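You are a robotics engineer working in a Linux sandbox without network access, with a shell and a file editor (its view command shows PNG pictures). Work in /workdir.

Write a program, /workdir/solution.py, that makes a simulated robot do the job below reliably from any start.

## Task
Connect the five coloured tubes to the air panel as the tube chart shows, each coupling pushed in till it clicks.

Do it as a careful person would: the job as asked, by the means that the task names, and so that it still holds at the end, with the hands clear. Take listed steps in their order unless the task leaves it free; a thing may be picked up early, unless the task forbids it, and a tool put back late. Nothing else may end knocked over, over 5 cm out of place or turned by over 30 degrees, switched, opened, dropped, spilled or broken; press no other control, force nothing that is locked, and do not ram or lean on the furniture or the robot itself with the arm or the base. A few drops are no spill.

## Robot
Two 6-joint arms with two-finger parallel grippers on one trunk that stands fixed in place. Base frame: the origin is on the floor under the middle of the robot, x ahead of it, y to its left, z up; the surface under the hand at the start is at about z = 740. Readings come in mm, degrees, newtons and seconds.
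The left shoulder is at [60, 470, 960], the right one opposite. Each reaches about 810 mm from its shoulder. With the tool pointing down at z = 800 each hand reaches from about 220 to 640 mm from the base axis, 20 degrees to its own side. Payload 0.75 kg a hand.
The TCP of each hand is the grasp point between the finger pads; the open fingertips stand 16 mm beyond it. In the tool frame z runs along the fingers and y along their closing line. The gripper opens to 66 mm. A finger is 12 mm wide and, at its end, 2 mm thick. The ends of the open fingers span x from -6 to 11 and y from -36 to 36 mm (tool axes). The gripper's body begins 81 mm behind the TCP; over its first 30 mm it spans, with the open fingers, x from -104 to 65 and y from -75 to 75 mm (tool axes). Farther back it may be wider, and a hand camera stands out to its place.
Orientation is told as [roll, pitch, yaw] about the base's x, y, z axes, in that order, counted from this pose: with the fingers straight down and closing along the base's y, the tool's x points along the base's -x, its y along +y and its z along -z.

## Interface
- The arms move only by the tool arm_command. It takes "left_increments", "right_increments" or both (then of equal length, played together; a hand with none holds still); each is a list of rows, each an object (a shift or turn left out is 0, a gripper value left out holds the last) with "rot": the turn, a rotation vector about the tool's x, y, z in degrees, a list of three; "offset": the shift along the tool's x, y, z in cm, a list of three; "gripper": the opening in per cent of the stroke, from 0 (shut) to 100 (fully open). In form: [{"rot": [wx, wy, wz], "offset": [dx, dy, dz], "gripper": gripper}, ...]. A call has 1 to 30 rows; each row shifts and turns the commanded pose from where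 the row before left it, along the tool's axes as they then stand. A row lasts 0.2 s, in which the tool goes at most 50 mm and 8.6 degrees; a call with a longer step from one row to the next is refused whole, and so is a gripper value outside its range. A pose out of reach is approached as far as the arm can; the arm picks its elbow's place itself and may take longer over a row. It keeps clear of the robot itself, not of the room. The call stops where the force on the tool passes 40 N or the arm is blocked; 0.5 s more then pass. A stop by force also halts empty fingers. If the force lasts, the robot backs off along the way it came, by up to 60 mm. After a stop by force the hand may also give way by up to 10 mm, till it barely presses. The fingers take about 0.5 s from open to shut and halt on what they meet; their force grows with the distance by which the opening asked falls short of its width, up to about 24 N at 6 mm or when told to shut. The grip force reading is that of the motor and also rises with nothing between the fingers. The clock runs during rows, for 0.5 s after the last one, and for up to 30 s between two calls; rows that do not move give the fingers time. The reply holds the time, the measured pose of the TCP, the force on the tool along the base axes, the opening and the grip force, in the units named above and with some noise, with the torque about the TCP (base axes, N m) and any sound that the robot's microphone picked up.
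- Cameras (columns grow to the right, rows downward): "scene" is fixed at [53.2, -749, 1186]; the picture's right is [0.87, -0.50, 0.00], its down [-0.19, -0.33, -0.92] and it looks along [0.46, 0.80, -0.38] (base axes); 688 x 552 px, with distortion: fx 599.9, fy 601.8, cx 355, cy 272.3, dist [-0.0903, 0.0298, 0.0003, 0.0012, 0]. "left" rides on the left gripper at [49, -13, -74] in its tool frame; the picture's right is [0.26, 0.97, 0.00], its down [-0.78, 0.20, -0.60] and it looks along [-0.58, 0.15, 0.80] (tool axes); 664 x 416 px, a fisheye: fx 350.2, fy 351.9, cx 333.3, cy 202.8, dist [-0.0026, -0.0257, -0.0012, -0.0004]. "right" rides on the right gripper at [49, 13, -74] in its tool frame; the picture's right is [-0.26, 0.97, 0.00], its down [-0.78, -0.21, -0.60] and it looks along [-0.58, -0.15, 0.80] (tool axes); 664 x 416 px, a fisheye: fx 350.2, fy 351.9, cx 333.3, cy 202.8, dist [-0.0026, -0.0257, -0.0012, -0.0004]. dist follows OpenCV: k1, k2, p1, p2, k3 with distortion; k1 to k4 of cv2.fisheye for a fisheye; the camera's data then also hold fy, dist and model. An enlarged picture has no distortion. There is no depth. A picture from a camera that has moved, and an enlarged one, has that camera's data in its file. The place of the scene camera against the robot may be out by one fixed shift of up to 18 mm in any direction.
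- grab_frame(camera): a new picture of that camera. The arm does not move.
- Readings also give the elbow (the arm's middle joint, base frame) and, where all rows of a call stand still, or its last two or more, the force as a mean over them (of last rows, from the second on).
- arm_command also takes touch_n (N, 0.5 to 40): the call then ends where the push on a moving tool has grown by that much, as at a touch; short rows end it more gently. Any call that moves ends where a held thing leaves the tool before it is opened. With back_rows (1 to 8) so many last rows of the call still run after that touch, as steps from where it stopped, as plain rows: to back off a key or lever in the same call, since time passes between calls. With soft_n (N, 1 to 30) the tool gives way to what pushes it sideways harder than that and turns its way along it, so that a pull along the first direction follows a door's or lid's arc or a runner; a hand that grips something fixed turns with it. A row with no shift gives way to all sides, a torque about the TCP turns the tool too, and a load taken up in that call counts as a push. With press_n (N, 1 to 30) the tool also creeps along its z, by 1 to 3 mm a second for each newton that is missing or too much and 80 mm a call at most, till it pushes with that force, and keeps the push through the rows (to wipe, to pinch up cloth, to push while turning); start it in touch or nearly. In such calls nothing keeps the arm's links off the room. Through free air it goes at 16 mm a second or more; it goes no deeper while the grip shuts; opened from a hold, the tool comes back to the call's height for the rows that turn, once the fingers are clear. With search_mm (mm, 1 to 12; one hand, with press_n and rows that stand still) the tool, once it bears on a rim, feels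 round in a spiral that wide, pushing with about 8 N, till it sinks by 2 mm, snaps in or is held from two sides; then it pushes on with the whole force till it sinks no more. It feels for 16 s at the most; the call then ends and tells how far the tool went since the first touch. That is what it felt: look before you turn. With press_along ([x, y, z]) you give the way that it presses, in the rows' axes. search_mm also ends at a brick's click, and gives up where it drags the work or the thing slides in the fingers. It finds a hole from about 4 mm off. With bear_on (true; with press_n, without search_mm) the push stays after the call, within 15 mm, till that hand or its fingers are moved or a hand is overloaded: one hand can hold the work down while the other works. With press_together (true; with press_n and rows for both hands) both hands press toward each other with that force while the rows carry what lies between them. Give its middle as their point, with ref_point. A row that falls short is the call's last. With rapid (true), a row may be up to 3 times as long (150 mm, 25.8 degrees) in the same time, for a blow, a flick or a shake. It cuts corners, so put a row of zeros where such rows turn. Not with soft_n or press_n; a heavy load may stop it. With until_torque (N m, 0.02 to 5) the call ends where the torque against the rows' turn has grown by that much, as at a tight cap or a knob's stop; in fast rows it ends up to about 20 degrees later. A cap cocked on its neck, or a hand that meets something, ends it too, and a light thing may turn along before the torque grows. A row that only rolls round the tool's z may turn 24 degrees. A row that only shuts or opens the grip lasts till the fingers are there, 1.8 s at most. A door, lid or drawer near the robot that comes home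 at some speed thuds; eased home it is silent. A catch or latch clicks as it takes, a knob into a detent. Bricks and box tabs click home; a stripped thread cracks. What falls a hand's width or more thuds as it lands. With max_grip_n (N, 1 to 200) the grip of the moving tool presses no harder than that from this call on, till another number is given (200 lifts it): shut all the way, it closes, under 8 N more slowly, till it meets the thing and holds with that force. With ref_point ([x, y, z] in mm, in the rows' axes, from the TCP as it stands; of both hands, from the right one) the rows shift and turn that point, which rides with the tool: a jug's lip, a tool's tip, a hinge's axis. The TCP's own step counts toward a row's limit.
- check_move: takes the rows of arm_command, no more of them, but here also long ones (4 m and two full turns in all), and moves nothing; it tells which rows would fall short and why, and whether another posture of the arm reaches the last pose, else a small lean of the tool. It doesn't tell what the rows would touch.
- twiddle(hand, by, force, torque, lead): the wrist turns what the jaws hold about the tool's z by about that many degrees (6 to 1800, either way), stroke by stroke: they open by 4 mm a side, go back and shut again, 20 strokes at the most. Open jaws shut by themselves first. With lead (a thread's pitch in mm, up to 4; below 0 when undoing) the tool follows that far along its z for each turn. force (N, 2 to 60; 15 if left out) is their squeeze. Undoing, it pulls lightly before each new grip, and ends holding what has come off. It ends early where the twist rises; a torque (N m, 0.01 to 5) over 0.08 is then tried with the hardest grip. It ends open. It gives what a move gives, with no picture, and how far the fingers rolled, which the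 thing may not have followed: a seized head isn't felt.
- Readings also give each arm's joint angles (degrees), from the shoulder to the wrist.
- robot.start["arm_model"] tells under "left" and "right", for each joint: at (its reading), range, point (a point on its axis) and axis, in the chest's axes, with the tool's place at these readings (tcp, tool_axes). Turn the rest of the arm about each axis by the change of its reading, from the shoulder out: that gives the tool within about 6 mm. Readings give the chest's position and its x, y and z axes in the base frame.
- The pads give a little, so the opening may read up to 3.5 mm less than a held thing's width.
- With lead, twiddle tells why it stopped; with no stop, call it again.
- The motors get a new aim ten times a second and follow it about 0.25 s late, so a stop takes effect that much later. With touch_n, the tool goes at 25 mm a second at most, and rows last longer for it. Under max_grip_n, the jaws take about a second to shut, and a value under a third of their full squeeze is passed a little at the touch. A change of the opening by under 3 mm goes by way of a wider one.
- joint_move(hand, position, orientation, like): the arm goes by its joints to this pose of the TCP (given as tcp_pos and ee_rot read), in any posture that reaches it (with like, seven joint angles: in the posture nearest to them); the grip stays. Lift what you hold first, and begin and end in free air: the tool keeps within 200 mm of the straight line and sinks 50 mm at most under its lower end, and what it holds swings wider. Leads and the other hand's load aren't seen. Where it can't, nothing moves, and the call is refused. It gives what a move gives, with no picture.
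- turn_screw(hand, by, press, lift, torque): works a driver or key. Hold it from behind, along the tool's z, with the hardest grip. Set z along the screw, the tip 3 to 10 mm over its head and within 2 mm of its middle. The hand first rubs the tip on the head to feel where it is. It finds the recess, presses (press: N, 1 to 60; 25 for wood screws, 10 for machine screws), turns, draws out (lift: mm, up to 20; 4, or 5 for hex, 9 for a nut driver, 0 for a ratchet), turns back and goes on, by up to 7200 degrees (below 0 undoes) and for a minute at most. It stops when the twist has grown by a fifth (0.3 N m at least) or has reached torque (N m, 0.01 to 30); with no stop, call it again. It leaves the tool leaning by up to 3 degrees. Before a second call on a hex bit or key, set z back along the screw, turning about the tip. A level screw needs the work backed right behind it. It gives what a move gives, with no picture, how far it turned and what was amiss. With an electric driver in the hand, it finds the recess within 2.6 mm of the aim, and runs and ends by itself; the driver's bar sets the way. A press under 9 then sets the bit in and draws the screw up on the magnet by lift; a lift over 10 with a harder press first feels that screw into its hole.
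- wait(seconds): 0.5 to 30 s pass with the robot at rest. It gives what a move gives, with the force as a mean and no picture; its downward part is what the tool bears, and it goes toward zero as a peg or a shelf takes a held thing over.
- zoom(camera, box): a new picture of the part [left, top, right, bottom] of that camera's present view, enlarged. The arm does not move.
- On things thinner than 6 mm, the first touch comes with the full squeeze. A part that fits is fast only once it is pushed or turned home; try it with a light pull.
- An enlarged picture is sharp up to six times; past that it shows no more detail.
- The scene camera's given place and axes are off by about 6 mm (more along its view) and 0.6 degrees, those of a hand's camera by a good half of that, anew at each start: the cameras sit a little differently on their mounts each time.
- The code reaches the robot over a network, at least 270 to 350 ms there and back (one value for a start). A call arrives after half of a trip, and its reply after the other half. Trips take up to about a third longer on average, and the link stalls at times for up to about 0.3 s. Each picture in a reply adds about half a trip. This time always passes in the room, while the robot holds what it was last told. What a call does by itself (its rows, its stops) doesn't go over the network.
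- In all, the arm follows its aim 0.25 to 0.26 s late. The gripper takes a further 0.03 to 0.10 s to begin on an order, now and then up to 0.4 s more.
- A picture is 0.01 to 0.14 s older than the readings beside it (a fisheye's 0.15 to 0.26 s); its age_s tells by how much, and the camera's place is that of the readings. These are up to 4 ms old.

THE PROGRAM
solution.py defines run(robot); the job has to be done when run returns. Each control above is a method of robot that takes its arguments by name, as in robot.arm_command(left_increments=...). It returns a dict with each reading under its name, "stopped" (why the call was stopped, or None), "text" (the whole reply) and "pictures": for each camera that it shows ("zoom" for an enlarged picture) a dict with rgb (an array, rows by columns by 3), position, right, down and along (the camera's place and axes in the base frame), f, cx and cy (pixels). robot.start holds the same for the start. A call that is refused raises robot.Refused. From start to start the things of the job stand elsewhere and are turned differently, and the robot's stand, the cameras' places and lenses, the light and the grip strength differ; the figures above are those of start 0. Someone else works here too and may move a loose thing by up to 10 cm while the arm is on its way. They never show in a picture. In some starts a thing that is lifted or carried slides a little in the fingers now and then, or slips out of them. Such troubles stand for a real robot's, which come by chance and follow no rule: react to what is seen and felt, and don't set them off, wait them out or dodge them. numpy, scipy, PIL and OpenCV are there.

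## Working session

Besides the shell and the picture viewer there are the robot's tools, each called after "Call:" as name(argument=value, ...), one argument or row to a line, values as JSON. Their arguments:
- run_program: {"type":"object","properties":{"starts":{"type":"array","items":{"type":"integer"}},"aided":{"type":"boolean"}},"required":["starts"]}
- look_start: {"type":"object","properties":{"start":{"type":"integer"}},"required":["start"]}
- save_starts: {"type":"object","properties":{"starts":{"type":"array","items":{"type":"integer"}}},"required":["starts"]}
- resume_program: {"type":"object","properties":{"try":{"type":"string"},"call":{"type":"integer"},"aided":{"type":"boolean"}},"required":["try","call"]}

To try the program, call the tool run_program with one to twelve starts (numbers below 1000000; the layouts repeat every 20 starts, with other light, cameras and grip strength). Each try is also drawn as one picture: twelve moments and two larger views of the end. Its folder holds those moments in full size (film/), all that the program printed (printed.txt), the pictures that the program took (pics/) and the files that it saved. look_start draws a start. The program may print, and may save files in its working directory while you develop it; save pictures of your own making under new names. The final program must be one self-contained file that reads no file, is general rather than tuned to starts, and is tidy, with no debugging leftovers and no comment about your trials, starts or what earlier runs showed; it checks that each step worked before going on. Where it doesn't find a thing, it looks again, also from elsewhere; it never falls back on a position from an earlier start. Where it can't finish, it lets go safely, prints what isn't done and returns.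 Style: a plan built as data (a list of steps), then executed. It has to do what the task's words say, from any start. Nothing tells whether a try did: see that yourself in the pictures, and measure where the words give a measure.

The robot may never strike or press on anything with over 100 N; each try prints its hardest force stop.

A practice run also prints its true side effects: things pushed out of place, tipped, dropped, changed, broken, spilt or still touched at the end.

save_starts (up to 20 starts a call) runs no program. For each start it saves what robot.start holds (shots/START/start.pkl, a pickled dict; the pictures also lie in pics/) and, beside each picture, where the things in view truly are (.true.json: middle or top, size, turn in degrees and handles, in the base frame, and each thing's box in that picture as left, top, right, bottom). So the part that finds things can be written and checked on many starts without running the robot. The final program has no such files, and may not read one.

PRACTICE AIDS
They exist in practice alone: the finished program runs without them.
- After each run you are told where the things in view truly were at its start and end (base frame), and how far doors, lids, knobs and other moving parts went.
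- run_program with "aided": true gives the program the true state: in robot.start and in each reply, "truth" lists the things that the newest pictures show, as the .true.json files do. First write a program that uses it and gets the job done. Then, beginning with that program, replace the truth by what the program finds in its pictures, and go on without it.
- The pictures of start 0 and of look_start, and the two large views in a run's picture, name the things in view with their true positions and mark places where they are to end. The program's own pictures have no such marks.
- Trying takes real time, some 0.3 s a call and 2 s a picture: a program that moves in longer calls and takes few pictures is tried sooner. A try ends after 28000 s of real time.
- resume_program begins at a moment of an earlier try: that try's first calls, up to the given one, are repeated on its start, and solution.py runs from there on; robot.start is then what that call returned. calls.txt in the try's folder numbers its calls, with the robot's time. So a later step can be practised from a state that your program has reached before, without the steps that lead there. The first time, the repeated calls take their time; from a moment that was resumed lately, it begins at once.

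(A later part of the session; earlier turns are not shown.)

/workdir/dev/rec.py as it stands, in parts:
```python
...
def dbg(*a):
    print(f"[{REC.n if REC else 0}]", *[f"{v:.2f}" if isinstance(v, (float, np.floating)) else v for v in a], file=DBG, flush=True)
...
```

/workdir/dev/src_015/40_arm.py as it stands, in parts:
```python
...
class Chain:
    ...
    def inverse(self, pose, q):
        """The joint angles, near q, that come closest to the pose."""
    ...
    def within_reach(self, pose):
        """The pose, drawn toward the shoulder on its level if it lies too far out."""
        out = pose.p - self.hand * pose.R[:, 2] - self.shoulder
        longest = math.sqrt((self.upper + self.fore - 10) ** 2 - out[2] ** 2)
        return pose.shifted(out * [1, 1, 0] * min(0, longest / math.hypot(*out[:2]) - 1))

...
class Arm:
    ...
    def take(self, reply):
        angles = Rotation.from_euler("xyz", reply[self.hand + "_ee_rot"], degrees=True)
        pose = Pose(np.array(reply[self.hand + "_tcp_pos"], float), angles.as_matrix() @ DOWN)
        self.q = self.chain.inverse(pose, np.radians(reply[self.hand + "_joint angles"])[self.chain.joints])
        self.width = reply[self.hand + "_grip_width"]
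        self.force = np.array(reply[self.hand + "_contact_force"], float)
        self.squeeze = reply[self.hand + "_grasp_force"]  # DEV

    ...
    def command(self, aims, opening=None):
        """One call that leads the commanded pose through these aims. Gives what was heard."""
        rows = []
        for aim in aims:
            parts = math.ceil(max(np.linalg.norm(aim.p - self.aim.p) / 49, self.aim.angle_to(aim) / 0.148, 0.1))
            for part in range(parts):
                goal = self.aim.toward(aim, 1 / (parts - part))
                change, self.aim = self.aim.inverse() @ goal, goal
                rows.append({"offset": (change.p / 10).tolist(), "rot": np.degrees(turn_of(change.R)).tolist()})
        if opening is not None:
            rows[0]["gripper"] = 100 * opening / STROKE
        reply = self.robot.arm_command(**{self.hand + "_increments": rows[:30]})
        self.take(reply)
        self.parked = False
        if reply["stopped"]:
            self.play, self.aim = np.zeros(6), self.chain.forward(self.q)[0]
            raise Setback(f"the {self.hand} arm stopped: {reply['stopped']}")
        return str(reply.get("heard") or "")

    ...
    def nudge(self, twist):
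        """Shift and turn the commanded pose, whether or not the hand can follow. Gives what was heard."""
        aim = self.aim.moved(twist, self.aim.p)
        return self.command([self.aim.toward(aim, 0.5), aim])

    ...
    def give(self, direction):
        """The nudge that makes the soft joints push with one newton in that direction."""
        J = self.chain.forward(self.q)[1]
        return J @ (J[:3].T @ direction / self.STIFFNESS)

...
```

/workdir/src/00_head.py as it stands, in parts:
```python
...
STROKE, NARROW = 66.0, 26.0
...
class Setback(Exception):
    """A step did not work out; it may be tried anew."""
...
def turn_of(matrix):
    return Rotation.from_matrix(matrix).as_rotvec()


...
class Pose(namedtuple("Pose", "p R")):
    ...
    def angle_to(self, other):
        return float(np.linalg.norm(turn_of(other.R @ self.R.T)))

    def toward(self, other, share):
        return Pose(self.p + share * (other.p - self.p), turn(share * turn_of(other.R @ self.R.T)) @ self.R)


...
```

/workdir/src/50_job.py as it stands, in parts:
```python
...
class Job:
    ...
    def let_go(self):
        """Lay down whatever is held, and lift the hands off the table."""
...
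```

```bash
cd /workdir; cat src/45_plan.py
```

```text
# ---------------------------------------------------------------- postures and the plan

class Bench:
    """What stands fixed on the table, and the postures that the hands can take among it."""

    LEANS, LOOSE_LEANS, ROLLS = range(12, 37, 4), range(-16, 37, 6), range(-30, 31, 3)
    GRIP_AT = -3.5

    def __init__(self, arms, panel):
        self.arms, self.panel, self.seated = arms, panel, frozenset()
        self.inward, self.left = panel.R.T[:2]
        self.room = {1: 2 * PANEL_HALF, -1: 2 * PANEL_HALF}
        across = np.linspace(-PANEL_HALF, PANEL_HALF, 60)
        self.casing = np.vstack([lattice([0], across, np.linspace(8, PANEL_HEIGHT, 6)),
                                 lattice([25], across, [PANEL_HEIGHT]), lattice([50, 75, PANEL_DEPTH], across, [92]),
                                 lattice(np.arange(10, PANEL_DEPTH, 10), across[[0, -1]], np.linspace(8, PANEL_HEIGHT, 6))])

    def at_port(self, port):
        """The pose of a coupling that is seated in the port."""
        return self.panel @ Pose(port_place(port) + X * (SEATED - TIP), np.eye(3))

    def cost(self, arm, tool, opening, seated):
        """How awkward that pose of the hand is; infinite if it is out of reach or would collide."""
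        cost = arm.chain.strain(tool)
        if cost == np.inf or tool.R[2, 2] > -0.7 or self.inward @ tool.R[:, 0] > 0.3:
            return np.inf
        hand = self.panel.inverse() @ tool
        hard, soft = intrusion(hand.local(self.casing), opening).max(), -np.inf
        for port in seated:
            depths = intrusion(hand.local(port_place(port) - np.arange(4, 80, 8)[:, None] * X), opening)
            hard, soft = max(hard, depths[:4].max() + BODY_RADIUS - 2), max(soft, depths[4:].max() + 3)
        return np.inf if hard > 0 else cost + 2 * ramp(hard, -4, 0) + 3 * ramp(soft, 0, 16)

    def grasp(self, arm, frame, lean, seated, at=GRIP_AT):
        """The best pose in which to close on the frame's x axis, with that lean: (cost, pose)."""
        choices = []
        tips = lattice(FINGER[0, 1:3], (-NARROW / 2, NARROW / 2), FINGER[:1, 0])
        for roll in (0, -5, 5, -10, 10):
            R = frame.R @ tool_axes(lean, roll)
            tool = Pose(frame.at(X * at) - R @ PAD, R)
            sunk = max(0, TABLE_Z + 0.7 - tool.at(tips)[:, 2].min())
            tool = tool.shifted(R[:, 2] * sunk / min(R[2, 2], -0.1))
            choices.append((self.cost(arm, tool, NARROW, seated) + (roll / 7) ** 2, tool))
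            if choices[0][0] < 0.5:
                break
        return cheapest(choices)

    def loose_grasps(self, arm, frame, seated):
        """Grasps that only serve to move a thing, from either side: (cost, pose)."""
        sides = (frame, frame @ Pose(np.zeros(3), turn(Z * math.pi)))
        grasps = [(self.grasp(arm, side, lean, seated), lean) for side in sides for lean in self.LOOSE_LEANS]
        return [(cost + ((lean - 20) / 20) ** 2, tool) for (cost, tool), lean in grasps]

    def hold(self, arm, frame, held, seated):
        """The best roll about the coupling's axis for holding it at the frame: (cost, the frame so rolled)."""
        choices = []
        for roll in self.ROLLS:
            rolled = frame @ Pose(np.zeros(3), turn(X * math.radians(roll)))
            tool = rolled @ held.inverse()
            cost = self.cost(arm, tool, 2 * BODY_RADIUS, seated) + arm.chain.strain(tool.shifted(-40 * frame.R[:, 0]))
            choices.append((cost + (roll / 22) ** 2, rolled))
        return cheapest(choices)

    def nominal(self, lean):
        """How a coupling is meant to sit in the fingers."""
        axis = X @ tool_axes(lean)
        return in_fingers(PAD + 2 * Z - self.GRIP_AT * axis, axis)

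    def plugging(self, arm, port, seated):
        """The cost of each lean with which that arm can plug into the port."""
        return self.plugging_beside(arm, port, seated & {port - 1, port + 1})

    @cache
    def plugging_beside(self, arm, port, neighbours):
        costs = {lean: self.hold(arm, self.at_port(port), self.nominal(lean), neighbours)[0] for lean in self.LEANS}
        return {lean: cost + ((lean - 24) / 12) ** 2 for lean, cost in costs.items() if cost < np.inf}


# One move of a coupling: to a port, or else to a spot (y) on the table. mate: the side on which
# the tube's other end comes down, 1 for left and -1 for right; 0 if that end is plugged in.
Step = namedtuple("Step", "colour arm end port spot mate")


class Lie:
    """How a tube lies: its loose couplings from left to right (panel frame), and how doubtful each is."""

    def __init__(self, ends, doubts=(0, 0)):
        self.ends, self.doubts = ends, doubts
        a, d = ends[0], ends[-1]
        b, c = (end.at(X * (0.32 * np.linalg.norm(a.p - d.p) - 240)) for end in (a, d))
        t = np.linspace(0, 1, 60)[:, None]
        self.points = (1 - t) ** 3 * a.p + 3 * t * (1 - t) * ((1 - t) * b + t * c) + t ** 3 * d.p
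        self.span = (self.points[:, 1].min(), self.points[:, 1].max())

    def distance(self, place):
        """How far the place is from the tube, as seen from above."""
        return np.linalg.norm((self.points - place)[:, :2], axis=1).min()

    def fences(self, place, margin):
        """Whether the tube bars the way from that place out from the panel."""
        return np.any((self.points[:, 0] < place[0] + margin) & (np.abs(self.points[:, 1] - place[1]) < margin))


class Planner:
    """Finds the cheapest list of steps; one pick costs 1.

    A connected tube arches over the table, and a hand that reaches under it may tear it out.
    So loose tubes are laid aside first where need be, and a free end comes down only where no
    arch is above it: if need be on the far side of the first port, to be carried across."""

    SPOT_X, SPOTS = -95.0, np.arange(-520.0, 521, 20)
    # The stretch that a tube sweeps as it is laid down, from its middle: on the hand's side and the other.
    SWEEP = (65.0, 105.0)

    def __init__(self, bench):
        self.bench = bench
        self.laid = [Lie([along([self.SPOT_X, y + side * U_WIDTH / 2, BODY_RADIUS], X) for side in (1, -1)]) for y in self.SPOTS]
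        self.connected = {colour: Lie([bench.panel.inverse() @ bench.at_port(port) for port in ports_of(colour)]) for colour in CHART}

    @cache
    def landing(self, port, mate):
        """How the free end comes to lie when the other is plugged into the port."""
        return Lie([along([-52, port_place(port)[1] + mate * LANDING, BODY_RADIUS], level(mate * math.radians(22)))])

    @cache
    def grasping(self, arm, lie, side):
        return {lean: self.bench.grasp(arm, self.bench.panel @ lie.ends[side], lean, ())[0] for lean in Bench.LEANS}

    @cache
    def moving(self, arm, lie, side):
        return cheapest(self.bench.loose_grasps(arm, self.bench.panel @ lie.ends[side], ()))[0] / 6

    @cache
    def lowering(self, arm, port):
        return arm.chain.strain(Pose(self.bench.at_port(port).at(-STANDOFF * X), self.bench.panel.R @ tool_axes(24)).at_height(STANDING_Z))

    @cache
    def plugging(self, lie, side, port, seated):
        """The cost of the better arm's postures from that end to the port, and that arm."""
        return cheapest(((cost + self.grasping(arm, lie, side)[lean] + (self.lowering(arm, port) if len(lie.ends) == 2 else 0)) / 6, arm)
                        for arm in self.bench.arms for lean, cost in self.bench.plugging(arm, port, seated).items())

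    def arches(self, seated):
        return [arch for colour, arch in self.connected.items() if seated.issuperset(ports_of(colour))]

    @cache
    def covered(self, lie, side, seated):
        """Whether that end lies within an arch, from 0 to 1."""
        x, y, _ = lie.ends[side].p
        return max((ramp(max(arch.span[0] - y, y - arch.span[1]), 50, 25) for arch in self.arches(seated)), default=0) * ramp(x, -200, -180)

    @cache
    def hemmed(self, lie, side, seated):
        """Whether an arch passes right over that end, from 0 to 1."""
        return max((ramp(arch.distance(lie.ends[side].p), 48, 25) for arch in self.arches(seated)), default=0)

    @cache
    def crowded(self, lie, side, other):
        return ramp(other.distance(lie.ends[side].p), 34, 14)

    def swept(self, spots, side):
        return spots - self.SWEEP[1 - side], spots + self.SWEEP[side]

    def has_room(self, spots, side):
        low, high = self.swept(spots, side)
        return (low > 55 - self.bench.room[-1]) & (high < self.bench.room[1] - 55)

    @cache
    def overlap(self, side, span):
        low, high = self.swept(self.SPOTS, side)
        return ramp(np.maximum(span[0] - high, low - span[1]), 10, -45)

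    @cache
    def laying(self, arm, side, seated):
        """The cost of each spot for that arm, but for the loose tubes."""
        reach = np.array([min(self.grasping(arm, lie, side).values()) for lie in self.laid])
        return reach / 6 + sum(5 * self.overlap(side, arch.span) for arch in self.arches(seated))

    @cache
    def picking(self, lie, side, seated):
        above = 2.5 * self.covered(lie, side, seated) + 2 * self.hemmed(lie, side, seated) + 0.2 * self.covered(lie, side - 1, seated)
        return 1 + lie.doubts[side] + above

    @cache
    def connections(self, colour, lie, seated):
        """The ways to connect the tube from where it lies, were no other in the way: (cost, side, free end's y, steps)."""
        ways = []
        for side, (first, second) in product((0, 1), permutations(ports_of(colour))) if len(lie.ends) == 2 else ():
            mate = 2 * side - 1
            free, across = self.landing(first, mate), mate * (second - first) > 0
            there, arm = self.plugging(lie, side, first, seated)
            onward, taker = self.plugging(free, 0, second, seated | {first})
            above = 6 * self.hemmed(free, 0, seated) + 0.2 * self.covered(free, 0, seated)
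            cost = self.picking(lie, side, seated) + there + onward + above + 1.2 * across
            if cost < np.inf:
                ways.append((cost, side, free.ends[0].p[1], [Step(colour, arm, self.bench.panel @ lie.ends[side], first, None, mate),
                                                             Step(colour, taker, self.bench.panel @ free.ends[0], second, None, 0)]))
        return ways

    @cache
    def from_spots(self, colour, seated):
        return np.array([cheapest(self.connections(colour, lie, seated))[0] for lie in self.laid])

    @cache
    def outlook(self, colour, lie, seated):
        """The least that the tube can still cost."""
        moved = min(self.picking(lie, side, seated) for side in range(len(lie.ends))) + self.from_spots(colour, seated).min()
        return min(cheapest(self.connections(colour, lie, seated))[0], moved, 12)

    def options(self, colour, lies, seated):
        """What can be done with that tube next: (cost, steps, how it then lies or None once it is connected)."""
        lie, others = lies[colour], [other for name, other in lies.items() if name != colour]
        crowded = [0.4 * sum(self.crowded(lie, side, other) for other in others) for side in range(len(lie.ends))]
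        for cost, side, y, steps in self.connections(colour, lie, seated):
            in_the_way = sum(ramp(max(other.span[0] - y, y - other.span[1]), 45, 15) for other in others)
            yield cost + crowded[side] + 1.3 * in_the_way, steps, None
        moves, costs = list(product(range(len(lie.ends)), self.bench.arms)), []
        for side, arm in moves:
            spots = self.laying(arm, side, seated) + sum(1.2 * self.overlap(side, other.span) for other in others)
            spots = np.where(self.has_room(self.SPOTS, side) & (spots < 2), spots, np.inf)
            costs.append(self.picking(lie, side, seated) + crowded[side] + self.moving(arm, lie, side) + spots)
        costs = np.array(costs)
        worth = costs.min(0) + self.from_spots(colour, seated) - np.abs(self.SPOTS) / 5000
        for stretch in np.array_split(np.arange(len(self.SPOTS)), 7):
            k = stretch[worth[stretch].argmin()]
            if worth[k] < np.inf:
                side, arm = moves[costs[:, k].argmin()]
                step = Step(colour, arm, self.bench.panel @ lie.ends[side], None, self.SPOTS[k], 2 * side - 1)
                yield costs[:, k].min(), [step], self.laid[k]

    def plan(self, lies):
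        """The steps that connect these wholly loose tubes, or as many of them as can be (A* search)."""
        ticket, seen, best = count(), set(), (len(lies), [])
        queue = [(0.0, next(ticket), 0.0, [], lies, self.bench.seated)]
        while queue and best[0] and len(seen) < 6000:
            _, _, cost, steps, left, seated = heapq.heappop(queue)
            if tuple(left.items()) in seen:
                continue
            seen.add(tuple(left.items()))
            if len(left) < best[0]:
                best = (len(left), steps)
                if not left: dbg("    plan", best[0], cost, len(seen))  # DEV
            for colour in left:
                for extra, more, lie in self.options(colour, left, seated):
                    after = {**left, colour: lie} if lie else {name: other for name, other in left.items() if name != colour}
                    taken = seated if lie else seated.union(ports_of(colour))
                    promise = cost + extra + 1.1 * sum(self.outlook(*item, taken) for item in after.items())
                    heapq.heappush(queue, (promise, next(ticket), cost + extra, steps + more, after, taken))
        return best[1]

    def finish(self, colour, lie):
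        """The step that plugs in the loose end of a tube whose other end is seated."""
        port, = set(ports_of(colour)) - self.bench.seated
        end = self.bench.panel @ lie.ends[0]
        arm = self.plugging(lie, 0, port, self.bench.seated)[1]
        return [Step(colour, arm or max(self.bench.arms, key=lambda arm: arm.side * end.p[1]), end, port, None, 0)]

    def pull(self, colour, arm, coupling, hold, length):
        """The best shift for a hand that holds a tube that far from its coupling, to bring this into the open: (cost, shift)."""
        panel, arches, choices = self.bench.panel, self.arches(self.bench.seated), []
        coupling, hold = panel.local([coupling, hold])
        tethers = [port_place(port) - (SEATED + TIP) * X for port in self.bench.seated.intersection(ports_of(colour))]
        for way in (70 * level(angle) for angle in np.radians(range(75, 286, 15))):
            fenced = any(arch.fences(hold + share * way, 14) for arch in arches for share in (0, 0.5, 1))
            taut = any(np.linalg.norm(hold + way - tether) > 0.9 * (TUBE_LENGTH - length) for tether in tethers)
            x, y, _ = hold + way
            if not (fenced or taut) and x > -245 and 110 - self.bench.room[-1] < y < self.bench.room[1] - 110:
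                hemmed = max((ramp(arch.distance(coupling + 0.6 * way), 45, 0) for arch in arches), default=0)
                strain = arm.chain.strain(Pose(panel.at(hold + way), DOWN))
                choices.append((4 * hemmed + strain + ramp(x, -190, -245) - way @ unit(hold - coupling) / 70, panel.R @ way))
        return cheapest(choices)
```

```bash
cd /workdir; sed -n 1,270p src/50_job.py
```

```text
# ---------------------------------------------------------------- the job

class Job:
    """The steps of the job, with what is known so far about the panel and the tubes."""

    # Views of the panel's end on the arm's own side: how far along it, how high above the ports, distance, lean.
    END_VIEWS = [(200, 70, 170, 35), (250, 60, 200, 30), (140, 70, 190, 35)]
    # Views for calibration: y toward the arm's own side, distance, lean, roll, yaw.
    PANEL_VIEWS = [(90, 200, 10, 0, 0), (200, 110, 5, -15, 10), (150, 125, 30, 5, 30),
                   (60, 100, 28, 22, -5), (10, 170, 20, 5, 30), (170, 150, 15, 15, -30)]
    # Views of the table (panel frame): x, y, height, lean.
    TABLE_VIEWS = [(-190, y, 290, 0) for y in (-420, -140, 140, 420)]
    MORE_VIEWS = ([(-120, y, 180, 8) for y in np.arange(-520, 521, 130)]
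                  + [(-260, y, 260, -5) for y in np.arange(-480, 481, 240)])
    PATIENCE = 14

    def __init__(self, robot):
        self.robot = robot
        self.arms = [Arm(robot, hand) for hand in SIDES]
        self.calibration = self.bench = self.planner = self.holding = None
        self.ends = {colour: [] for colour in CHART}
        self.last_seen = {colour: 0.0 for colour in CHART}
        self.troubles, self.efforts = [], Counter()
        self.inspected = False

    def use(self, arm):
        """Get the other arm out of this one's way."""
        for other in self.arms:
            if other is not arm:
                other.park()
        return arm

    def nearer_arm(self, y):
        working = [arm for arm in self.arms if not arm.parked and y * arm.side > -30]
        return self.use(working[0] if working else max(self.arms, key=lambda arm: y * arm.side))

    def open_ports(self, colour):
        return [port for port in ports_of(colour) if not self.bench or port not in self.bench.seated]

    def trouble(self, kind, place):
        """How often that kind of thing has gone wrong at that place."""
        return sum(kind == other and np.linalg.norm((place - where)[:2]) < 15 for other, where in self.troubles)

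    # ------------------------------------------------ finding the panel

    def overviews(self):
        yield Picture(self.robot.start["pictures"]["scene"])
        for arm in self.arms:
            arm.park()
        yield Picture(self.robot.grab_frame(camera="scene")["pictures"]["scene"])
        for x, arm in product((330.0, 250.0, 410.0), self.arms):
            self.use(arm).over(Pose(np.array([x, arm.side * 60, 1050]), tool_axes(5)), CLEAR_Z, STROKE)
            yield arm.look()

    def view_panel(self, arm, panel, across, above, distance, lean, roll=0, yaw=0):
        """A picture of the panel's front, aimed between the open fingers at a point above the ports."""
        for _ in range(30):
            R = panel.R @ turn(Z * math.radians(-arm.side * yaw)) @ tool_axes(lean, -arm.side * roll)
            tool = Pose(panel.at([0, across, PORT_HEIGHT + above]) + distance * R @ unit(arm.mount.p), R)
            if arm.chain.strain(tool) < np.inf:
                break
            if np.linalg.norm(tool.p - arm.chain.hand * R[:, 2] - arm.chain.shoulder) > 500:
                across += 10 * arm.side
            else:
                lean = max(0, lean - 3)
        self.use(arm).go(tool, opening=STROKE)
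        return arm.look()

    def first_fix(self, arm, panel):
        """An arm's first picture with a fix on the panel, from near its end, which tells which port is which."""
        for across, *view in self.END_VIEWS:
            picture = self.view_panel(arm, panel, arm.side * across, *view)
            note("cal", picture, panel=tuple(panel), width=arm.width)  # DEV
            start = picture.pose

            def fix_from(shift):
                picture.pose = start.shifted(shift)
                return fix_on_panel(picture, panel, picture.tool.p + shift, 12, 3, 22)

            fixes = map(fix_from, lattice((0, -25, 25), (0, -PORT_PITCH / 2, PORT_PITCH / 2), [0]) @ panel.R.T)
            fix = max(filter(None, fixes), key=lambda fix: fix.rings, default=None)
            dbg("first", arm.hand, fix and (fix.pivot - picture.tool.p, fix[3:]))  # DEV
            if fix and fix.rings > 50:
                picture.pose = fix.pose
                ports, margin = miscount(picture, panel)
                fix = fix_from(fix.pivot - picture.tool.p + ports * PORT_PITCH * panel.R[:, 1])
                dbg("INDEX", ports, margin, fix and (fix.pivot - picture.tool.p, fix[3:]))  # DEV
                if fix and margin > 1.4:
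                    return picture, fix
        return None, None

    def find_panel(self):
        for overview in self.overviews():
            score, panel = spot_panel(overview)
            dbg("panel", score, panel.p)  # DEV
            if score > 10:
                picture, fix = self.first_fix(self.nearer_arm(panel.p[1]), panel)
                if fix:
                    amiss = (picture.tool.p - fix.pivot) * [1, 1, 0]
                    self.calibration = Calibration(self.arms, panel.shifted(amiss - np.clip(amiss / 2, -8, 8)))
                    return
        raise Setback("the panel was not found")

    def calibrate(self, hand):
        """Learn how far that arm and its camera are from their readings."""
        arm, calibration, good = self.arms[list(SIDES).index(hand)], self.calibration, 0
        picture, fix = self.first_fix(arm, calibration.panel)
        views = self.PANEL_VIEWS + [(y + 40, 140, *angles) for y, _, *angles in self.PANEL_VIEWS]
        for y, *view in views if fix else ():
            if fix and fix.marks > 100:
                good += calibration.add(arm, picture.q, fix)
                dbg(hand, fix.pivot - picture.tool.p, fix[3:], good)  # DEV
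            if good > len(self.PANEL_VIEWS):
                break
            picture = self.view_panel(arm, calibration.panel, np.clip(arm.side * y - calibration.panel.p[1], -190, 190), 0, *view)
            fix = fix_on_panel(picture, calibration.panel, picture.tool.p, *((5, 2, 12) if good else (12, 3, 26)))
        dbg("CAL", hand, good, np.degrees(arm.errors[:8]), arm.errors[8:11], calibration.panel.p, math.degrees(heading(calibration.panel.R[:, 0])))  # DEV
        if good < 3:
            raise Setback(f"the {hand} camera could not make out the panel")

    # ------------------------------------------------ finding the tubes

    def notice(self, picture, colours):
        """Bring what is known of these tubes' loose ends up to date with the picture."""
        around = lattice((-25, 0, 25), (-25, 0, 25), [0])

        def in_view(end):
            points = end.place + around
            return in_plain_view(picture, points).all() and np.isfinite(sample(picture.colours["dark"], picture.project(points))).all()

        def is_seated(end, colour):
            sight = unit(end.place - picture.pose.p)
            places = [self.bench.at_port(port).at(-X * back) for port in self.bench.seated & set(ports_of(colour)) for back in (0, 15, 30)]
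            return any(np.linalg.norm(np.cross(place - end.place, sight)) < 9 for place in places)

        for colour in colours:
            found = [end for end in spot_couplings(picture, colour, self.bench.panel) if end.score > 0.5 and not is_seated(end, colour)]
            self.ends[colour] = distinct(found + [end for end in self.ends[colour] if end.score > 0.8 or not in_view(end)])
            dbg_ends(self, colour, found)  # DEV
        note("notice", picture, colours=list(colours), ends={c: [tuple(e) for e in self.ends[c]] for c in colours}, panel=tuple(self.bench.panel))  # DEV

    def view_table(self, view, colours):
        *place, lean = view
        target = self.bench.panel @ Pose(np.array(place, float), tool_axes(lean))
        arm = self.nearer_arm(target.p[1])
        arm.over(target, CLEAR_Z, STROKE)
        picture = arm.look()
        self.notice(picture, colours)
        if arm.side * place[1] > 380 and place[2] > 250:
            self.bench.room[arm.side] = bare_stretch(picture, self.bench.panel, arm.side) or self.bench.room[arm.side]
            dbg("  room", self.bench.room)  # DEV

    def survey(self):
        """A first look over the whole table."""
        self.bench = Bench(self.arms, self.calibration.panel)
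        self.planner = Planner(self.bench)
        for view in self.TABLE_VIEWS:
            self.view_table(view, CHART)
        for colour, ends in self.ends.items():
            self.last_seen[colour] = float(np.mean([self.bench.panel.local(end.place)[1] for end in ends[:2]] or 0))

    def find(self, colour, colours):
        """How the tube lies: it is looked for where it was last seen, then farther afield. None if it is not found."""
        wanted, y = len(self.open_ports(colour)), self.last_seen[colour]
        views = [(-185, y, 260, 0)] + sorted(self.TABLE_VIEWS + self.MORE_VIEWS, key=lambda view: abs(view[1] - y))
        for number, view in enumerate(views + [None]):
            ends = [end for end in self.ends[colour] if self.trouble("sight", end.place) + self.trouble("tug", end.place) < 3]
            ends = [end for end in ends if np.linalg.norm(end.place - ends[0].place) < 270][:wanted]
            if (len(ends) == wanted and ends[-1].score > (0.72 if number < 3 else 0.5)) or (ends and number >= 6) or not view:
                break
            self.view_table(view, colours)
        if not ends:
            print(f"{colour} tube: no loose end was found")
            self.efforts[colour] += self.PATIENCE // 3
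            return None
        left = np.cross(Z, sum(end.axis for end in ends))
        ends.sort(key=lambda end: -(end.place - 60 * end.axis) @ left)
        doubts = [self.trouble("grasp", end.place) + self.trouble("sight", end.place) + max(0, 0.85 - end.score) for end in ends]
        lie = Lie([self.bench.panel.inverse() @ along(end.place, end.axis) for end in ends], doubts)
        self.last_seen[colour] = float(np.mean([end.p[1] for end in lie.ends]))
        return lie

    # ------------------------------------------------ working through the tubes

    def next_steps(self, colours):
        """A plan from how the tubes lie now; one that is plugged in at one end comes first."""
        for colour in colours:
            lie = len(self.open_ports(colour)) == 1 and self.find(colour, [colour])
            if lie:
                return self.planner.finish(colour, lie)
        side = next((arm.side for arm in self.arms if not arm.parked), 1)
        loose = sorted((colour for colour in colours if len(self.open_ports(colour)) == 2), key=lambda colour: -side * self.last_seen[colour])
        lies = {colour: self.find(colour, loose) for colour in loose}
        steps = self.planner.plan({colour: lie for colour, lie in lies.items() if lie})
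        dbg("PLAN", " ".join(f"{s.colour[:3]}{s.arm.hand[0].upper()}" + (f"{s.port}" if s.port is not None else f"@{s.spot:.0f}") + {0: "", 1: "<", -1: ">"}[s.mate] for s in steps))  # DEV
        if not steps:
            self.efforts.update({colour: 4 for colour in lies if lies[colour]})
        return steps

    def connect_tubes(self):
        """Carry out the first step of a fresh plan, again and again, as each may disturb other tubes."""
        while colours := [colour for colour in CHART if self.open_ports(colour) and self.efforts[colour] < self.PATIENCE]:
            steps = []
            try:
                steps = self.next_steps(colours)
                for step in steps[:1]:
                    self.efforts[step.colour] += 1
                    self.perform(step)
            except Setback as setback:
                print(f"{steps[0].colour} tube: {setback}" if steps else setback)
                dbg("SETBACK", setback)  # DEV
                if not steps:
                    self.efforts.update(colours)
                self.let_go()
            self.ends = {colour: [] for colour in CHART}

    def perform(self, step):
        dbg("MOVE", step.colour, step.arm.hand, self.bench.panel.local(step.end.p), round(math.degrees(heading(step.end.R[:, 0]))), "port", step.port, "spot", step.spot, "mate", step.mate)  # DEV
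        if step.port is None and abs(step.spot) > 380:
            self.view_table((-190, step.spot, 290, 0), [])
            if not self.planner.has_room(step.spot, int(step.mate > 0)):
                raise Setback("there is no room to lay it aside")
        self.use(step.arm)
        self.inspected = False
        if self.trouble("grasp", step.end.p) + self.trouble("sight", step.end.p) // 2 > self.trouble("tug", step.end.p):
            self.tug(step)
        elif step.port is None:
            self.lay_aside(step)
        else:
            self.plug(step)

    # ------------------------------------------------ picking up and laying down

    def grasps(self, step, frame, offsets=(0,)):
        """The grasps of the coupling at the frame that suit the step: (cost, pose)."""
        bench, arm, grasps = self.bench, step.arm, []
        leans = {lean: ((lean - 20) / 20) ** 2 for lean in bench.LOOSE_LEANS} if step.port is None else bench.plugging(arm, step.port, bench.seated)
        for (lean, onward), offset in product(leans.items(), offsets):
            cost, tool = bench.grasp(arm, frame, lean, bench.seated, bench.GRIP_AT + offset)
            grasps.append((cost + onward + abs(offset) / 5, tool))
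        if cheapest(grasps)[0] == np.inf and step.port is None:
            grasps = bench.loose_grasps(arm, frame, bench.seated)
        if cheapest(grasps)[0] == np.inf:
            self.troubles.append(("grasp", step.end.p))
            raise Setback("the hand has no room at the coupling")
        return [grasp for grasp in grasps if grasp[0] < np.inf]

    def examine(self, step):
        """Look at the coupling from two sides. Gives its pose and the pictures."""
        colour, arm, frame = step.colour, step.arm, step.end
        tool = cheapest(self.grasps(step, frame))[1]
        aside = 60 * np.sign(tool.local(arm.chain.shoulder)[1])
        arm.over(Pose(tool.at([8, aside, -120]), tool.R), CLEAR_Z - 20, STROKE)
        first = arm.look(frame.p, 190)
        self.ends[colour] = []
        self.notice(first, [colour])
        end = cheapest((np.linalg.norm(end.place - frame.p) - 40 * end.score, end) for end in self.ends[colour]
                       if np.linalg.norm(end.place - frame.p) < 42 and end.axis @ frame.R[:, 0] > 0.7)[1]
        if end:
            tool = cheapest(self.grasps(step, along(end.place, end.axis)))[1]
            rise = max(0.0, frame.p[2] - end.place[2], 0.7 * np.linalg.norm(frame.p - end.place) - 5)
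            arm.go(Pose(tool.at([22, 0, -68 - rise]), tool.R))
            second = arm.look(end.place, 120)
            frame, share = triangulate(first, second, colour, end)
            score = min(match(picture, colour, frame) for picture in (first, second))
            note("examine", second, colour=colour, frame=tuple(frame), end=tuple(end), panel=tuple(self.bench.panel))  # DEV
            dbg("  examined", self.bench.panel.local(frame.p), "err", *dbg_err(self, colour, frame), "share", share, "score", score)  # DEV
            if share > 0.4 and score > 0.45:
                return along(frame.p, frame.R[:, 0]), (first, second)
```

```bash
cd /workdir; sed -n 270,520p src/50_job.py; cat dev/rec.py; cat dev/hist.py dev/t25.py
```

```text
                return along(frame.p, frame.R[:, 0]), (first, second)
        self.troubles.append(("sight", step.end.p))
        raise Setback("the coupling is not where it seemed to be")

    def close_on(self, arm, tool, narrowest, widest):
        """Go down to the pose and shut the fingers; they must then hold something of that width."""
        down = tool.R[:, 2]
        arm.go(tool.shifted(-48 * down), opening=NARROW)
        arm.go(tool.shifted(-19 * down), step=10)
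        arm.go(tool, step=6)
        short = (tool.p - arm.pose.p) @ down
        dbg("  down", tool.local(arm.pose.p), arm.force)  # DEV
        push = -arm.force @ down
        if short > 1.5 or push > 9:
            arm.nudge(np.r_[min(0, 1 - short) * down, 0, 0, 0] - max(0, push - 7) * arm.give(down))
            dbg("  eased", tool.local(arm.pose.p), arm.force)  # DEV
        arm.grip(0)
        dbg("  width", arm.width, "squeeze", arm.squeeze)  # DEV
        if not narrowest < arm.width < widest:
            raise Setback("the fingers did not close on the right thing")

    def pick(self, step):
        """Grip the step's coupling by its body. Gives its pose in the fingers."""
        frame, pictures = self.examine(step)
        own = [(frame.at(X * s), 10 if abs(s + 1) < 14 else 6) for s in np.arange(-46, 12, 2.0)]
        views = [(picture, clutter(picture, step.colour, own)) for picture in pictures]
        grasps = [(cost, crowding(views, tool, NARROW), tool) for cost, tool in self.grasps(step, frame, (0, -4, 3))]
        _, crowd, tool = min(grasps, key=lambda grasp: grasp[0] + grasp[1] / 100)
        dbg("  crowd", crowd, "of", round(min(g[1] for g in grasps)), round(max(g[1] for g in grasps)), "cost", _)  # DEV
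        failed = self.trouble("grasp", step.end.p)
        self.troubles.append(("grasp", step.end.p))
        if crowd > 400 * (1 + failed):
            raise Setback("another tube is in the fingers' way")
        self.close_on(step.arm, tool, 12.5, 17.5)
        self.troubles.pop()
        self.holding, pose = step, step.arm.pose
        return in_fingers(pose.local(frame.p), frame.R[:, 0] @ pose.R)

    def carry(self, step, target):
        """Bring the hand to the target. A tube with both ends loose is lifted clear of all the others."""
        arm, panel = step.arm, self.bench.panel
        arm.back_off(45)
        if step.mate:
            x, y, _ = panel.local(arm.pose.p)
            top = Pose(panel.at([np.clip(x, -110, -60), y, 0]), arm.pose.R)
            arm.go(top.at_height(HANGING_Z), target.at_height(HANGING_Z), target.at_height(STANDING_Z))
            arm.go(target, step=15)
        else:
            arm.over(target, TETHERED_Z if np.linalg.norm(target.p - arm.pose.p) < 130 else CLEAR_Z)
        if arm.width < 12:
            raise Setback("the coupling slipped out of the fingers")
        self.last_seen[step.colour] = float(panel.local(target.p)[1] + step.mate * (U_WIDTH / 2 if step.port is None else LANDING))

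    def release(self, arm):
        self.holding = None
        arm.grip(NARROW + 2)
        arm.back_off(55)

    def let_go(self):
        """Lay down whatever is held, and lift the hands off the table."""
        for _, arm in product(range(2), self.arms):
            try:
                if self.holding and self.holding.arm is arm:
                    x, y, z = self.bench.panel.local(arm.pose.p)
                    self.last_seen[self.holding.colour] = float(y + self.holding.mate * U_WIDTH / 2)
                    for height in (z, 24) if arm.width > 2 else ():
                        arm.go(Pose(self.bench.panel.at([min(x, -80), y, height]), arm.pose.R), step=12)
                if arm.width < NARROW + 5 or arm.pose.p[2] < TETHERED_Z - 15:
                    self.release(arm)
                    arm.grip(STROKE)
            except Setback:
                self.holding = None

    def lay_aside(self, step):
        arm, held = step.arm, self.pick(step)
        spot = self.bench.panel @ along([Planner.SPOT_X, step.spot - step.mate * U_WIDTH / 2, BODY_RADIUS + 2], X)
        target = self.bench.hold(arm, spot, held, self.bench.seated)[1] @ held.inverse()
        if target.R[0, 0] > 0:
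            target = (spot @ Pose(np.zeros(3), turn(Z * math.pi))) @ held.inverse()
        self.carry(step, target.shifted(12 * Z))
        arm.go(target, step=6)
        self.release(arm)

    def tug(self, step):
        """Draw a hemmed-in coupling out by its tube. The fingers stay outside the arches."""
        colour, arm, end = step[:3]
        self.troubles.append(("tug", end.p))
        arm.over(Pose(end.at(-90 * X) - 20 * X, DOWN).at_height(900), CLEAR_Z, STROKE)
        picture = arm.look()
        path = trace_tube(picture, colour, end)
        views = [(picture, clutter(picture, colour, [(point, 6.5) for point in path]))]
        on_tube = np.nan_to_num(sample(picture.colours[colour], picture.project(path)))
        choices = []
        for k in range(6, len(path) - 2, 2):
            pulling, way = self.planner.pull(colour, arm, end.p, path[k], 5 * k)
            if on_tube[k - 1:k + 2].min() > 0.5 and pulling < np.inf:
                cost, tool = cheapest(self.bench.loose_grasps(arm, along(path[k], unit(path[k - 2] - path[k + 2])), self.bench.seated))
                choices.append((cost + pulling + crowding(views, tool, NARROW) / 150 + abs(k - 10) / 8, (tool, way)))
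        cost, choice = cheapest(choices)
        note("tug", picture, colour=colour, path=path, tool=choice and tuple(choice[0]), way=choice and choice[1])  # DEV
        dbg("TUG", cost, choice and (self.bench.panel.local(choice[0].p), choice[1]))  # DEV
        if cost == np.inf:
            raise Setback("the tube offers no hold")
        tool, way = choice
        arm.over(tool.shifted(-60 * tool.R[:, 2]), TETHERED_Z)
        self.close_on(arm, tool.shifted(-Z), 1.5, 9)
        arm.go(*(tool.shifted(by) for by in (12 * Z, 12 * Z + way, 6 * Z + way)), step=12)
        self.release(arm)

    # ------------------------------------------------ plugging in

    def plug(self, step):
        """Take the coupling to its port and push it in till it clicks."""
        held = self.pick(step)
        seat = self.bench.hold(step.arm, self.bench.at_port(step.port), held, self.bench.seated)[1]
        self.carry(step, seat.shifted(-STANDOFF * self.bench.inward) @ held.inverse())
        self.insert(step, held, seat)

    def insert(self, step, held, seat):
        arm = step.arm
        for side, up in ((0, 0), (0, 0), (0, 1.3), (0, -1.3), (1.3, 0), (-1.3, 0)):
            held, seat = self.line_up(step, held, seat)
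            plugging = Plugging(arm, held, seat.shifted(self.bench.panel.R @ [0, side, up]))
            if plugging.push(plugging.approach()):
                return self.plugged(step)
        raise Setback(f"the coupling would not go into {PORTS[step.port]}")

    def plugged(self, step):
        self.bench.seated |= {step.port}
        self.release(step.arm)
        print(f"{step.colour} tube: clicked into {PORTS[step.port]}")

    def line_up(self, step, held, seat):
        """Hold the coupling before its port and measure both in one picture. Gives held and the seat anew."""
        arm, bench, mouth = step.arm, self.bench, self.bench.panel.at(port_place(step.port))
        for _ in range(3):
            arm.go(seat.shifted(-(SEATED + 22) * bench.inward) @ held.inverse(), step=10)
            picture = arm.look((arm.pose @ held).at(X * 8), 90)
            before, (held, share) = held, find_held(picture, step.colour, held)
            note("held", picture, colour=step.colour, held=tuple(before), new=tuple(held), panel=tuple(bench.panel), port=step.port)  # DEV
            dbg("  held", held.p, "moved", held.p - before.p, math.degrees(before.angle_to(held)), "err", *dbg_err(self, step.colour, picture.tool @ held), "share", share)  # DEV
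            if share < 0.4:
                raise Setback("the coupling is not seen in the fingers")
            fix = fix_on_panel(picture, bench.panel, mouth, 1.5, 0.3)
            shift = mouth - fix.pivot if fix and fix.rings >= 12 else np.zeros(3)
            cost, seat = bench.hold(arm, bench.at_port(step.port), held, bench.seated)
            dbg("  port", shift, fix and fix[3:], "cost", cost)  # DEV
            if cost == np.inf:
                raise Setback("the coupling has slid too far in the fingers")
            seat = seat.shifted(shift)
            if arm.pose.angle_to(seat @ held.inverse()) < 0.1 and np.linalg.norm(held.p - before.p) < 5:
                break
        return held, seat

    # ------------------------------------------------ the end

    def gaps(self, ports, lean):
        """How far the couplings stand out of these neighbouring ports; None for one that is not seen."""
        panel = self.bench.panel
        mouth = panel.at(np.mean([port_place(port) for port in ports], axis=0))
        arm, R = self.nearer_arm(mouth[1]), panel.R @ tool_axes(lean)
        arm.over(Pose(mouth - 12 * self.bench.inward + 75 * R @ unit(arm.mount.p), R), TETHERED_Z + 20, STROKE)
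        picture, gaps = arm.look(mouth, 150), {}
        fix = fix_on_panel(picture, panel, mouth, 2, 0.5)
        picture.pose = fix.pose if fix else picture.pose
        for port in ports:
            colour, home = colour_of(port), self.bench.at_port(port)
            guess = max((home.shifted(-out * self.bench.inward) for out in range(13)), key=lambda pose: match(picture, colour, pose))
            pose, share = refine_coupling([picture], colour, guess, guess, (3, 0.7, 0.2, 0.03, 0.05))
            gaps[port] = -home.local(pose.p)[0] if share > 0.3 and match(picture, colour, pose) > 0.4 else None
            dbg("GAP", port, colour, -home.local(pose.p)[0], "share", share, "match", match(picture, colour, pose), "fix", fix and (mouth - fix.pivot, fix[3:]), "err", *dbg_err(self, colour, pose))  # DEV
        note("gaps", picture, ports=ports, gaps=gaps, panel=tuple(panel))  # DEV
        return gaps

    def inspect(self):
        """Look at every coupling in its port. One that has crept out is pushed home; an empty port is open again."""
        if self.inspected:
            return
        self.inspected, side = True, next((arm.side for arm in self.arms if not arm.parked), 1)
        for first in range(0, len(PORTS), 2)[::side]:
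            for port, gap in self.gaps([first, first + 1], 0).items():
                for lean in (10, -8):
                    if port in self.bench.seated and (gap is None or gap > 1.5):
                        gap = self.gaps([port], lean)[port]
                if port in self.bench.seated and (gap is None or gap > 1.5):
                    self.bench.seated -= {port}
                    self.last_seen[colour_of(port)] = port_place(port)[1]
                    print(f"{colour_of(port)} tube: has come loose from {PORTS[port]}")
                    if gap is not None:
                        self.reseat(port, gap)

    def reseat(self, port, gap):
        bench = self.bench
        _, (arm, lean) = cheapest((cost, (arm, lean)) for arm in self.arms for lean, cost in bench.plugging(arm, port, bench.seated).items())
        held = bench.nominal(lean)
        seat = bench.hold(arm, bench.at_port(port), held, bench.seated)[1]
        step, plugging = Step(colour_of(port), arm, seat, port, None, 0), Plugging(arm, held, seat)
        self.inspected = False
        try:
            tool = plugging.tool_at(SEATED - gap)
            self.use(arm).over(tool.shifted(-60 * tool.R[:, 2]), TETHERED_Z + 20)
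            self.close_on(arm, tool, 12.5, 17.5)
            self.holding = step
            if plugging.push(plugging.resistance):
                self.plugged(step)
            else:
                self.insert(step, held, seat)
        except Setback as setback:
            print(f"{step.colour} tube: {setback}")
            self.let_go()

    def withdraw(self):
        self.let_go()
        for arm in self.arms:
            arm.park()


def run(robot):
    robot = Recorder(robot)  # DEV
    job = Job(robot)
    plan = [(job.find_panel,), (job.calibrate, "left"), (job.calibrate, "right"), (job.survey,),
            *[(job.connect_tubes,), (job.inspect,)] * 4, (job.withdraw,)]
    try:
        for step, *arguments in plan:
            step(*arguments)
    except (Setback, robot.Refused) as setback:
        print(f"Giving up: {setback}")
        job.let_go()
    finally:  # DEV
        finish(job)  # DEV
    missing = [f"{colour} tube to {PORTS[port]}" for colour in CHART for port in job.open_ports(colour)]
    print("Not done: " + ", ".join(missing) if missing else "All five tubes are connected.")

import pickle, time, traceback
DBG = open("dbg.txt", "w")
np.set_printoptions(precision=1, suppress=True, linewidth=220)
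NOTES = []
def dbg(*a):
    print(f"[{REC.n if REC else 0}]", *[f"{v:.2f}" if isinstance(v, (float, np.floating)) else v for v in a], file=DBG, flush=True)
def note(tag, picture=None, **kw):
    d = dict(tag=tag, n=REC.n, truth=REC.truth, **kw)
    if picture is not None:
        d.update(data={**picture.data, "rgb": cv2.imencode(".png", np.asarray(picture.data["rgb"]))[1]}, pose=tuple(picture.pose), hidden=np.packbits(picture.hidden),
                 tool=tuple(picture.tool) if hasattr(picture, "tool") else None, call=picture.call)
    NOTES.append(d)
REC = None
class Recorder:
    def __init__(self, robot):
        global REC
        REC = self; self.robot = robot; self.start = robot.start; self.Refused = robot.Refused; self.n = 0; self.truth = robot.start.get("truth"); self.t0 = time.time()
    def __getattr__(self, name):
        f = getattr(self.robot, name)
        def call(**kw):
            r = f(**kw); self.n += 1
            if r.get("truth"): self.truth = r["truth"]
            extra = [l for l in r["text"].split("\n") if not l.startswith(("left", "right", "chest", "t:", "taken", "stops so far")) and "of its own" not in l]
            if extra: dbg("   TEXT", extra)
            return r
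        return call
def truth(colour):
    out = []
    for t in REC.truth or []:
        if t["name"] == colour + " coupling":
            a, b = np.radians(t["yaw"] + 90), np.radians(t["tilt"]); d = np.array([np.cos(a) * np.sin(b), np.sin(a) * np.sin(b), np.cos(b)])
            out.append((np.array(t["centre"]), d))
    return out
_init = Picture.__init__
def _keep(self, data):
    _init(self, data); self.data = data; self.call = REC.n if REC else 0
Picture.__init__ = _keep
PUSH = []
def dbg_err(job, colour, pose):
    T = truth(colour)
    if not T: return ("-",)
    c, d = min(T, key=lambda t: np.linalg.norm(t[0] - pose.p)); a = pose.R[:, 0]
    return pose.p - c, round(math.degrees(math.acos(min(1, abs(a @ d))))), "pitch", round(math.degrees(math.asin(a[2]))), "head", round(math.degrees(heading(a)))
def dbg_ends(job, colour, found):
    out = []
    for e in found:
        T = truth(colour); d = min([np.linalg.norm(t[0] - e.place) for t in T] or [-1])
        out.append(f"{job.bench.panel.local(e.place).round()} {math.degrees(heading(e.axis)):.0f}d s{e.score:.2f} e{d:.0f}")
    if out: dbg("    see", colour, "; ".join(out))
def dbg_seated(job, arm, colour, port, held):
    pass
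def finish(job=None):
    dbg("real time", time.time() - REC.t0, "cpu", time.process_time(), "seated", job and job.bench and sorted(job.bench.seated))
    if job and job.bench: pickle.dump(tuple(job.bench.panel), open("panel.pkl", "wb"))
    pickle.dump(NOTES, open("notes.pkl", "wb"))
# history of the true seating of couplings, and the main events
exec(open('dev/off.py').read())
import re
run=sys.argv[1]; N=notes(run); lines=open(f'runs/{run}/dbg.txt').read().split('\n')
pat=sys.argv[2] if len(sys.argv)>2 else 'MOVE|SETBACK'
ev=[(int(re.match(r'\[(\d+)\]',l).group(1)),1,l[:170]) for l in lines if re.match(r'\[(\d+)\]',l) and re.search(pat,l)]
panel=Pose(*pickle.load(open(f'runs/{run}/panel.pkl','rb')))
state={}
for n in N:
    for c in CHART:
        T=[panel.local(p) for p,d in true_of(n,c)]
        if len(T)<2: continue
        s=tuple(sorted((int(round(4.5-t[1]/55)),round(t[0]/1.5)) for t in T if t[0]>-30 and t[2]>34 and t[2]<44))
        if s!=state.get(c,()): ev.append((n['n'],0,f"[{n['n']}]      TRUTH {c} "+' '.join(str(t.round()) for t in T)))
        state[c]=s
for e in sorted(ev): print(e[2])
exec(open('dev/off.py').read())
ims=[]
for run,calls in eval(sys.argv[1]):
    N=[n for n in notes(run) if 'data' in n]
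    for c in calls:
        n=min(N,key=lambda n:abs(n['n']-c)); im=bgr(load(n)); im=cv2.resize(im,(round(im.shape[1]*330/im.shape[0]),330),interpolation=cv2.INTER_AREA)
        cv2.putText(im,f"{run[4:]} {n['n']} {n['tag']}",(5,20),0,0.6,(0,255,255),2); ims.append(im)
sheet(ims,int(sys.argv[2]) if len(sys.argv)>2 else 3)
```

```bash
cd /workdir; cat runs/01[67]_start*/dbg.txt | grep -E "  down" | python3 -c "
import sys,re,numpy as np
R=[]
for l in sys.stdin:
    v=[float(x) for x in re.findall(r'-?\d+\.\d*',l)]
    if len(v)==6: R.append(v)
R=np.array(R); print(len(R)); np.set_printoptions(precision=1,suppress=True)
for q in (0,1,5,25,50,75,95,99,100): print(q,np.percentile(R,q,axis=0))
"; ls runs | tail -25
```

```text
270
0 [ -5.8  -3.6 -14.8 -13.3  -8.9   0.7]
1 [ -2.2  -3.1  -5.2 -11.3  -7.6   0.7]
5 [-1.8 -1.6 -3.  -9.7 -6.   1.3]
25 [-0.7 -0.5 -1.7 -6.7 -3.   2.1]
50 [-0.1  0.2 -1.1 -4.4 -0.9  4.5]
75 [ 0.4  1.  -0.5 -3.   1.9  7.5]
95 [ 1.4  2.5  0.4 -1.6  5.1 13.8]
99 [ 2.5  3.8  0.8 -0.7  6.5 20.7]
100 [ 4.  11.5  1.1  1.2  9.1 27.4]
013_start0
014_start0
015_start0
015_start19
015_start9
016_start20
016_start21
016_start22
016_start23
016_start25
016_start26
016_start28
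016_start35
017_start24
017_start27
017_start29
017_start30
017_start31
017_start32
017_start33
017_start34
017_start36
017_start37
017_start38
017_start39
```

```bash
cd /workdir; cp -r src dev/src_017; python3 - <<'E'
import re
p='src/50_job.py'; s=open(p).read()
s=s.replace("""            arm.nudge(np.r_[min(0, 1 - short) * down, 0, 0, 0] - max(0, push - 7) * arm.give(down))
""","""            arm.nudge(np.r_[-max(short - 1, 0.4 * (push - 7)) * down, 0, 0, 0])
""")
s=s.replace("""            except Setback as setback:
                print(f"{steps[0].colour} tube: {setback}" if steps else setback)
                dbg("SETBACK", setback)  # DEV
""","""            except (Setback, ValueError) as setback:
                print(f"{steps[0].colour} tube: {setback}" if steps else setback)
                dbg("SETBACK", setback, "" if isinstance(setback, Setback) else traceback.format_exc())  # DEV
""")
s=s.replace("""    except (Setback, robot.Refused) as setback:
        print(f"Giving up: {setback}")
        job.let_go()
""","""    except Exception as trouble:
        print(f"Giving up: {trouble}")
        dbg("GIVING UP", traceback.format_exc())  # DEV
        job.let_go()
""")
open(p,'w').write(s)
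p='src/40_arm.py'; s=open(p).read()
s=s.replace("""        rows = []
        for aim in aims:
            parts = math.ceil(max(np.linalg.norm(aim.p - self.aim.p) / 49, self.aim.angle_to(aim) / 0.148, 0.1))
            for part in range(parts):
                goal = self.aim.toward(aim, 1 / (parts - part))
                change, self.aim = self.aim.inverse() @ goal, goal
                rows.append({"offset": (change.p / 10).tolist(), "rot": np.degrees(turn_of(change.R)).tolist()})
        if opening is not None:
            rows[0]["gripper"] = 100 * opening / STROKE
        reply = self.robot.arm_command(**{self.hand + "_increments": rows[:30]})
        self.take(reply)
        self.parked = False
""","""        rows, last = [], self.aim
        for aim in aims:
            parts = math.ceil(max(np.linalg.norm(aim.p - last.p) / 49, last.angle_to(aim) / 0.148, 0.1))
            for part in range(parts):
                goal = last.toward(aim, 1 / (parts - part))
                change, last = last.inverse() @ goal, goal
                rows.append({"offset": (change.p / 10).tolist(), "rot": np.degrees(turn_of(change.R)).tolist()})
        if opening is not None:
            rows[0]["gripper"] = 100 * opening / STROKE
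        try:
            reply = self.robot.arm_command(**{self.hand + "_increments": rows[:30]})
        except self.robot.Refused as refusal:
            raise Setback(f"the {self.hand} arm would not move: {refusal}") from refusal
        self.take(reply)
        self.aim, self.parked = last, False
""")
s=s.replace("longest = math.sqrt((self.upper + self.fore - 10) ** 2 - out[2] ** 2)","longest = math.sqrt(max(0, (self.upper + self.fore - 10) ** 2 - out[2] ** 2))")
open(p,'w').write(s)
E
dev/build.sh
```

```text
1810 solution.py
```

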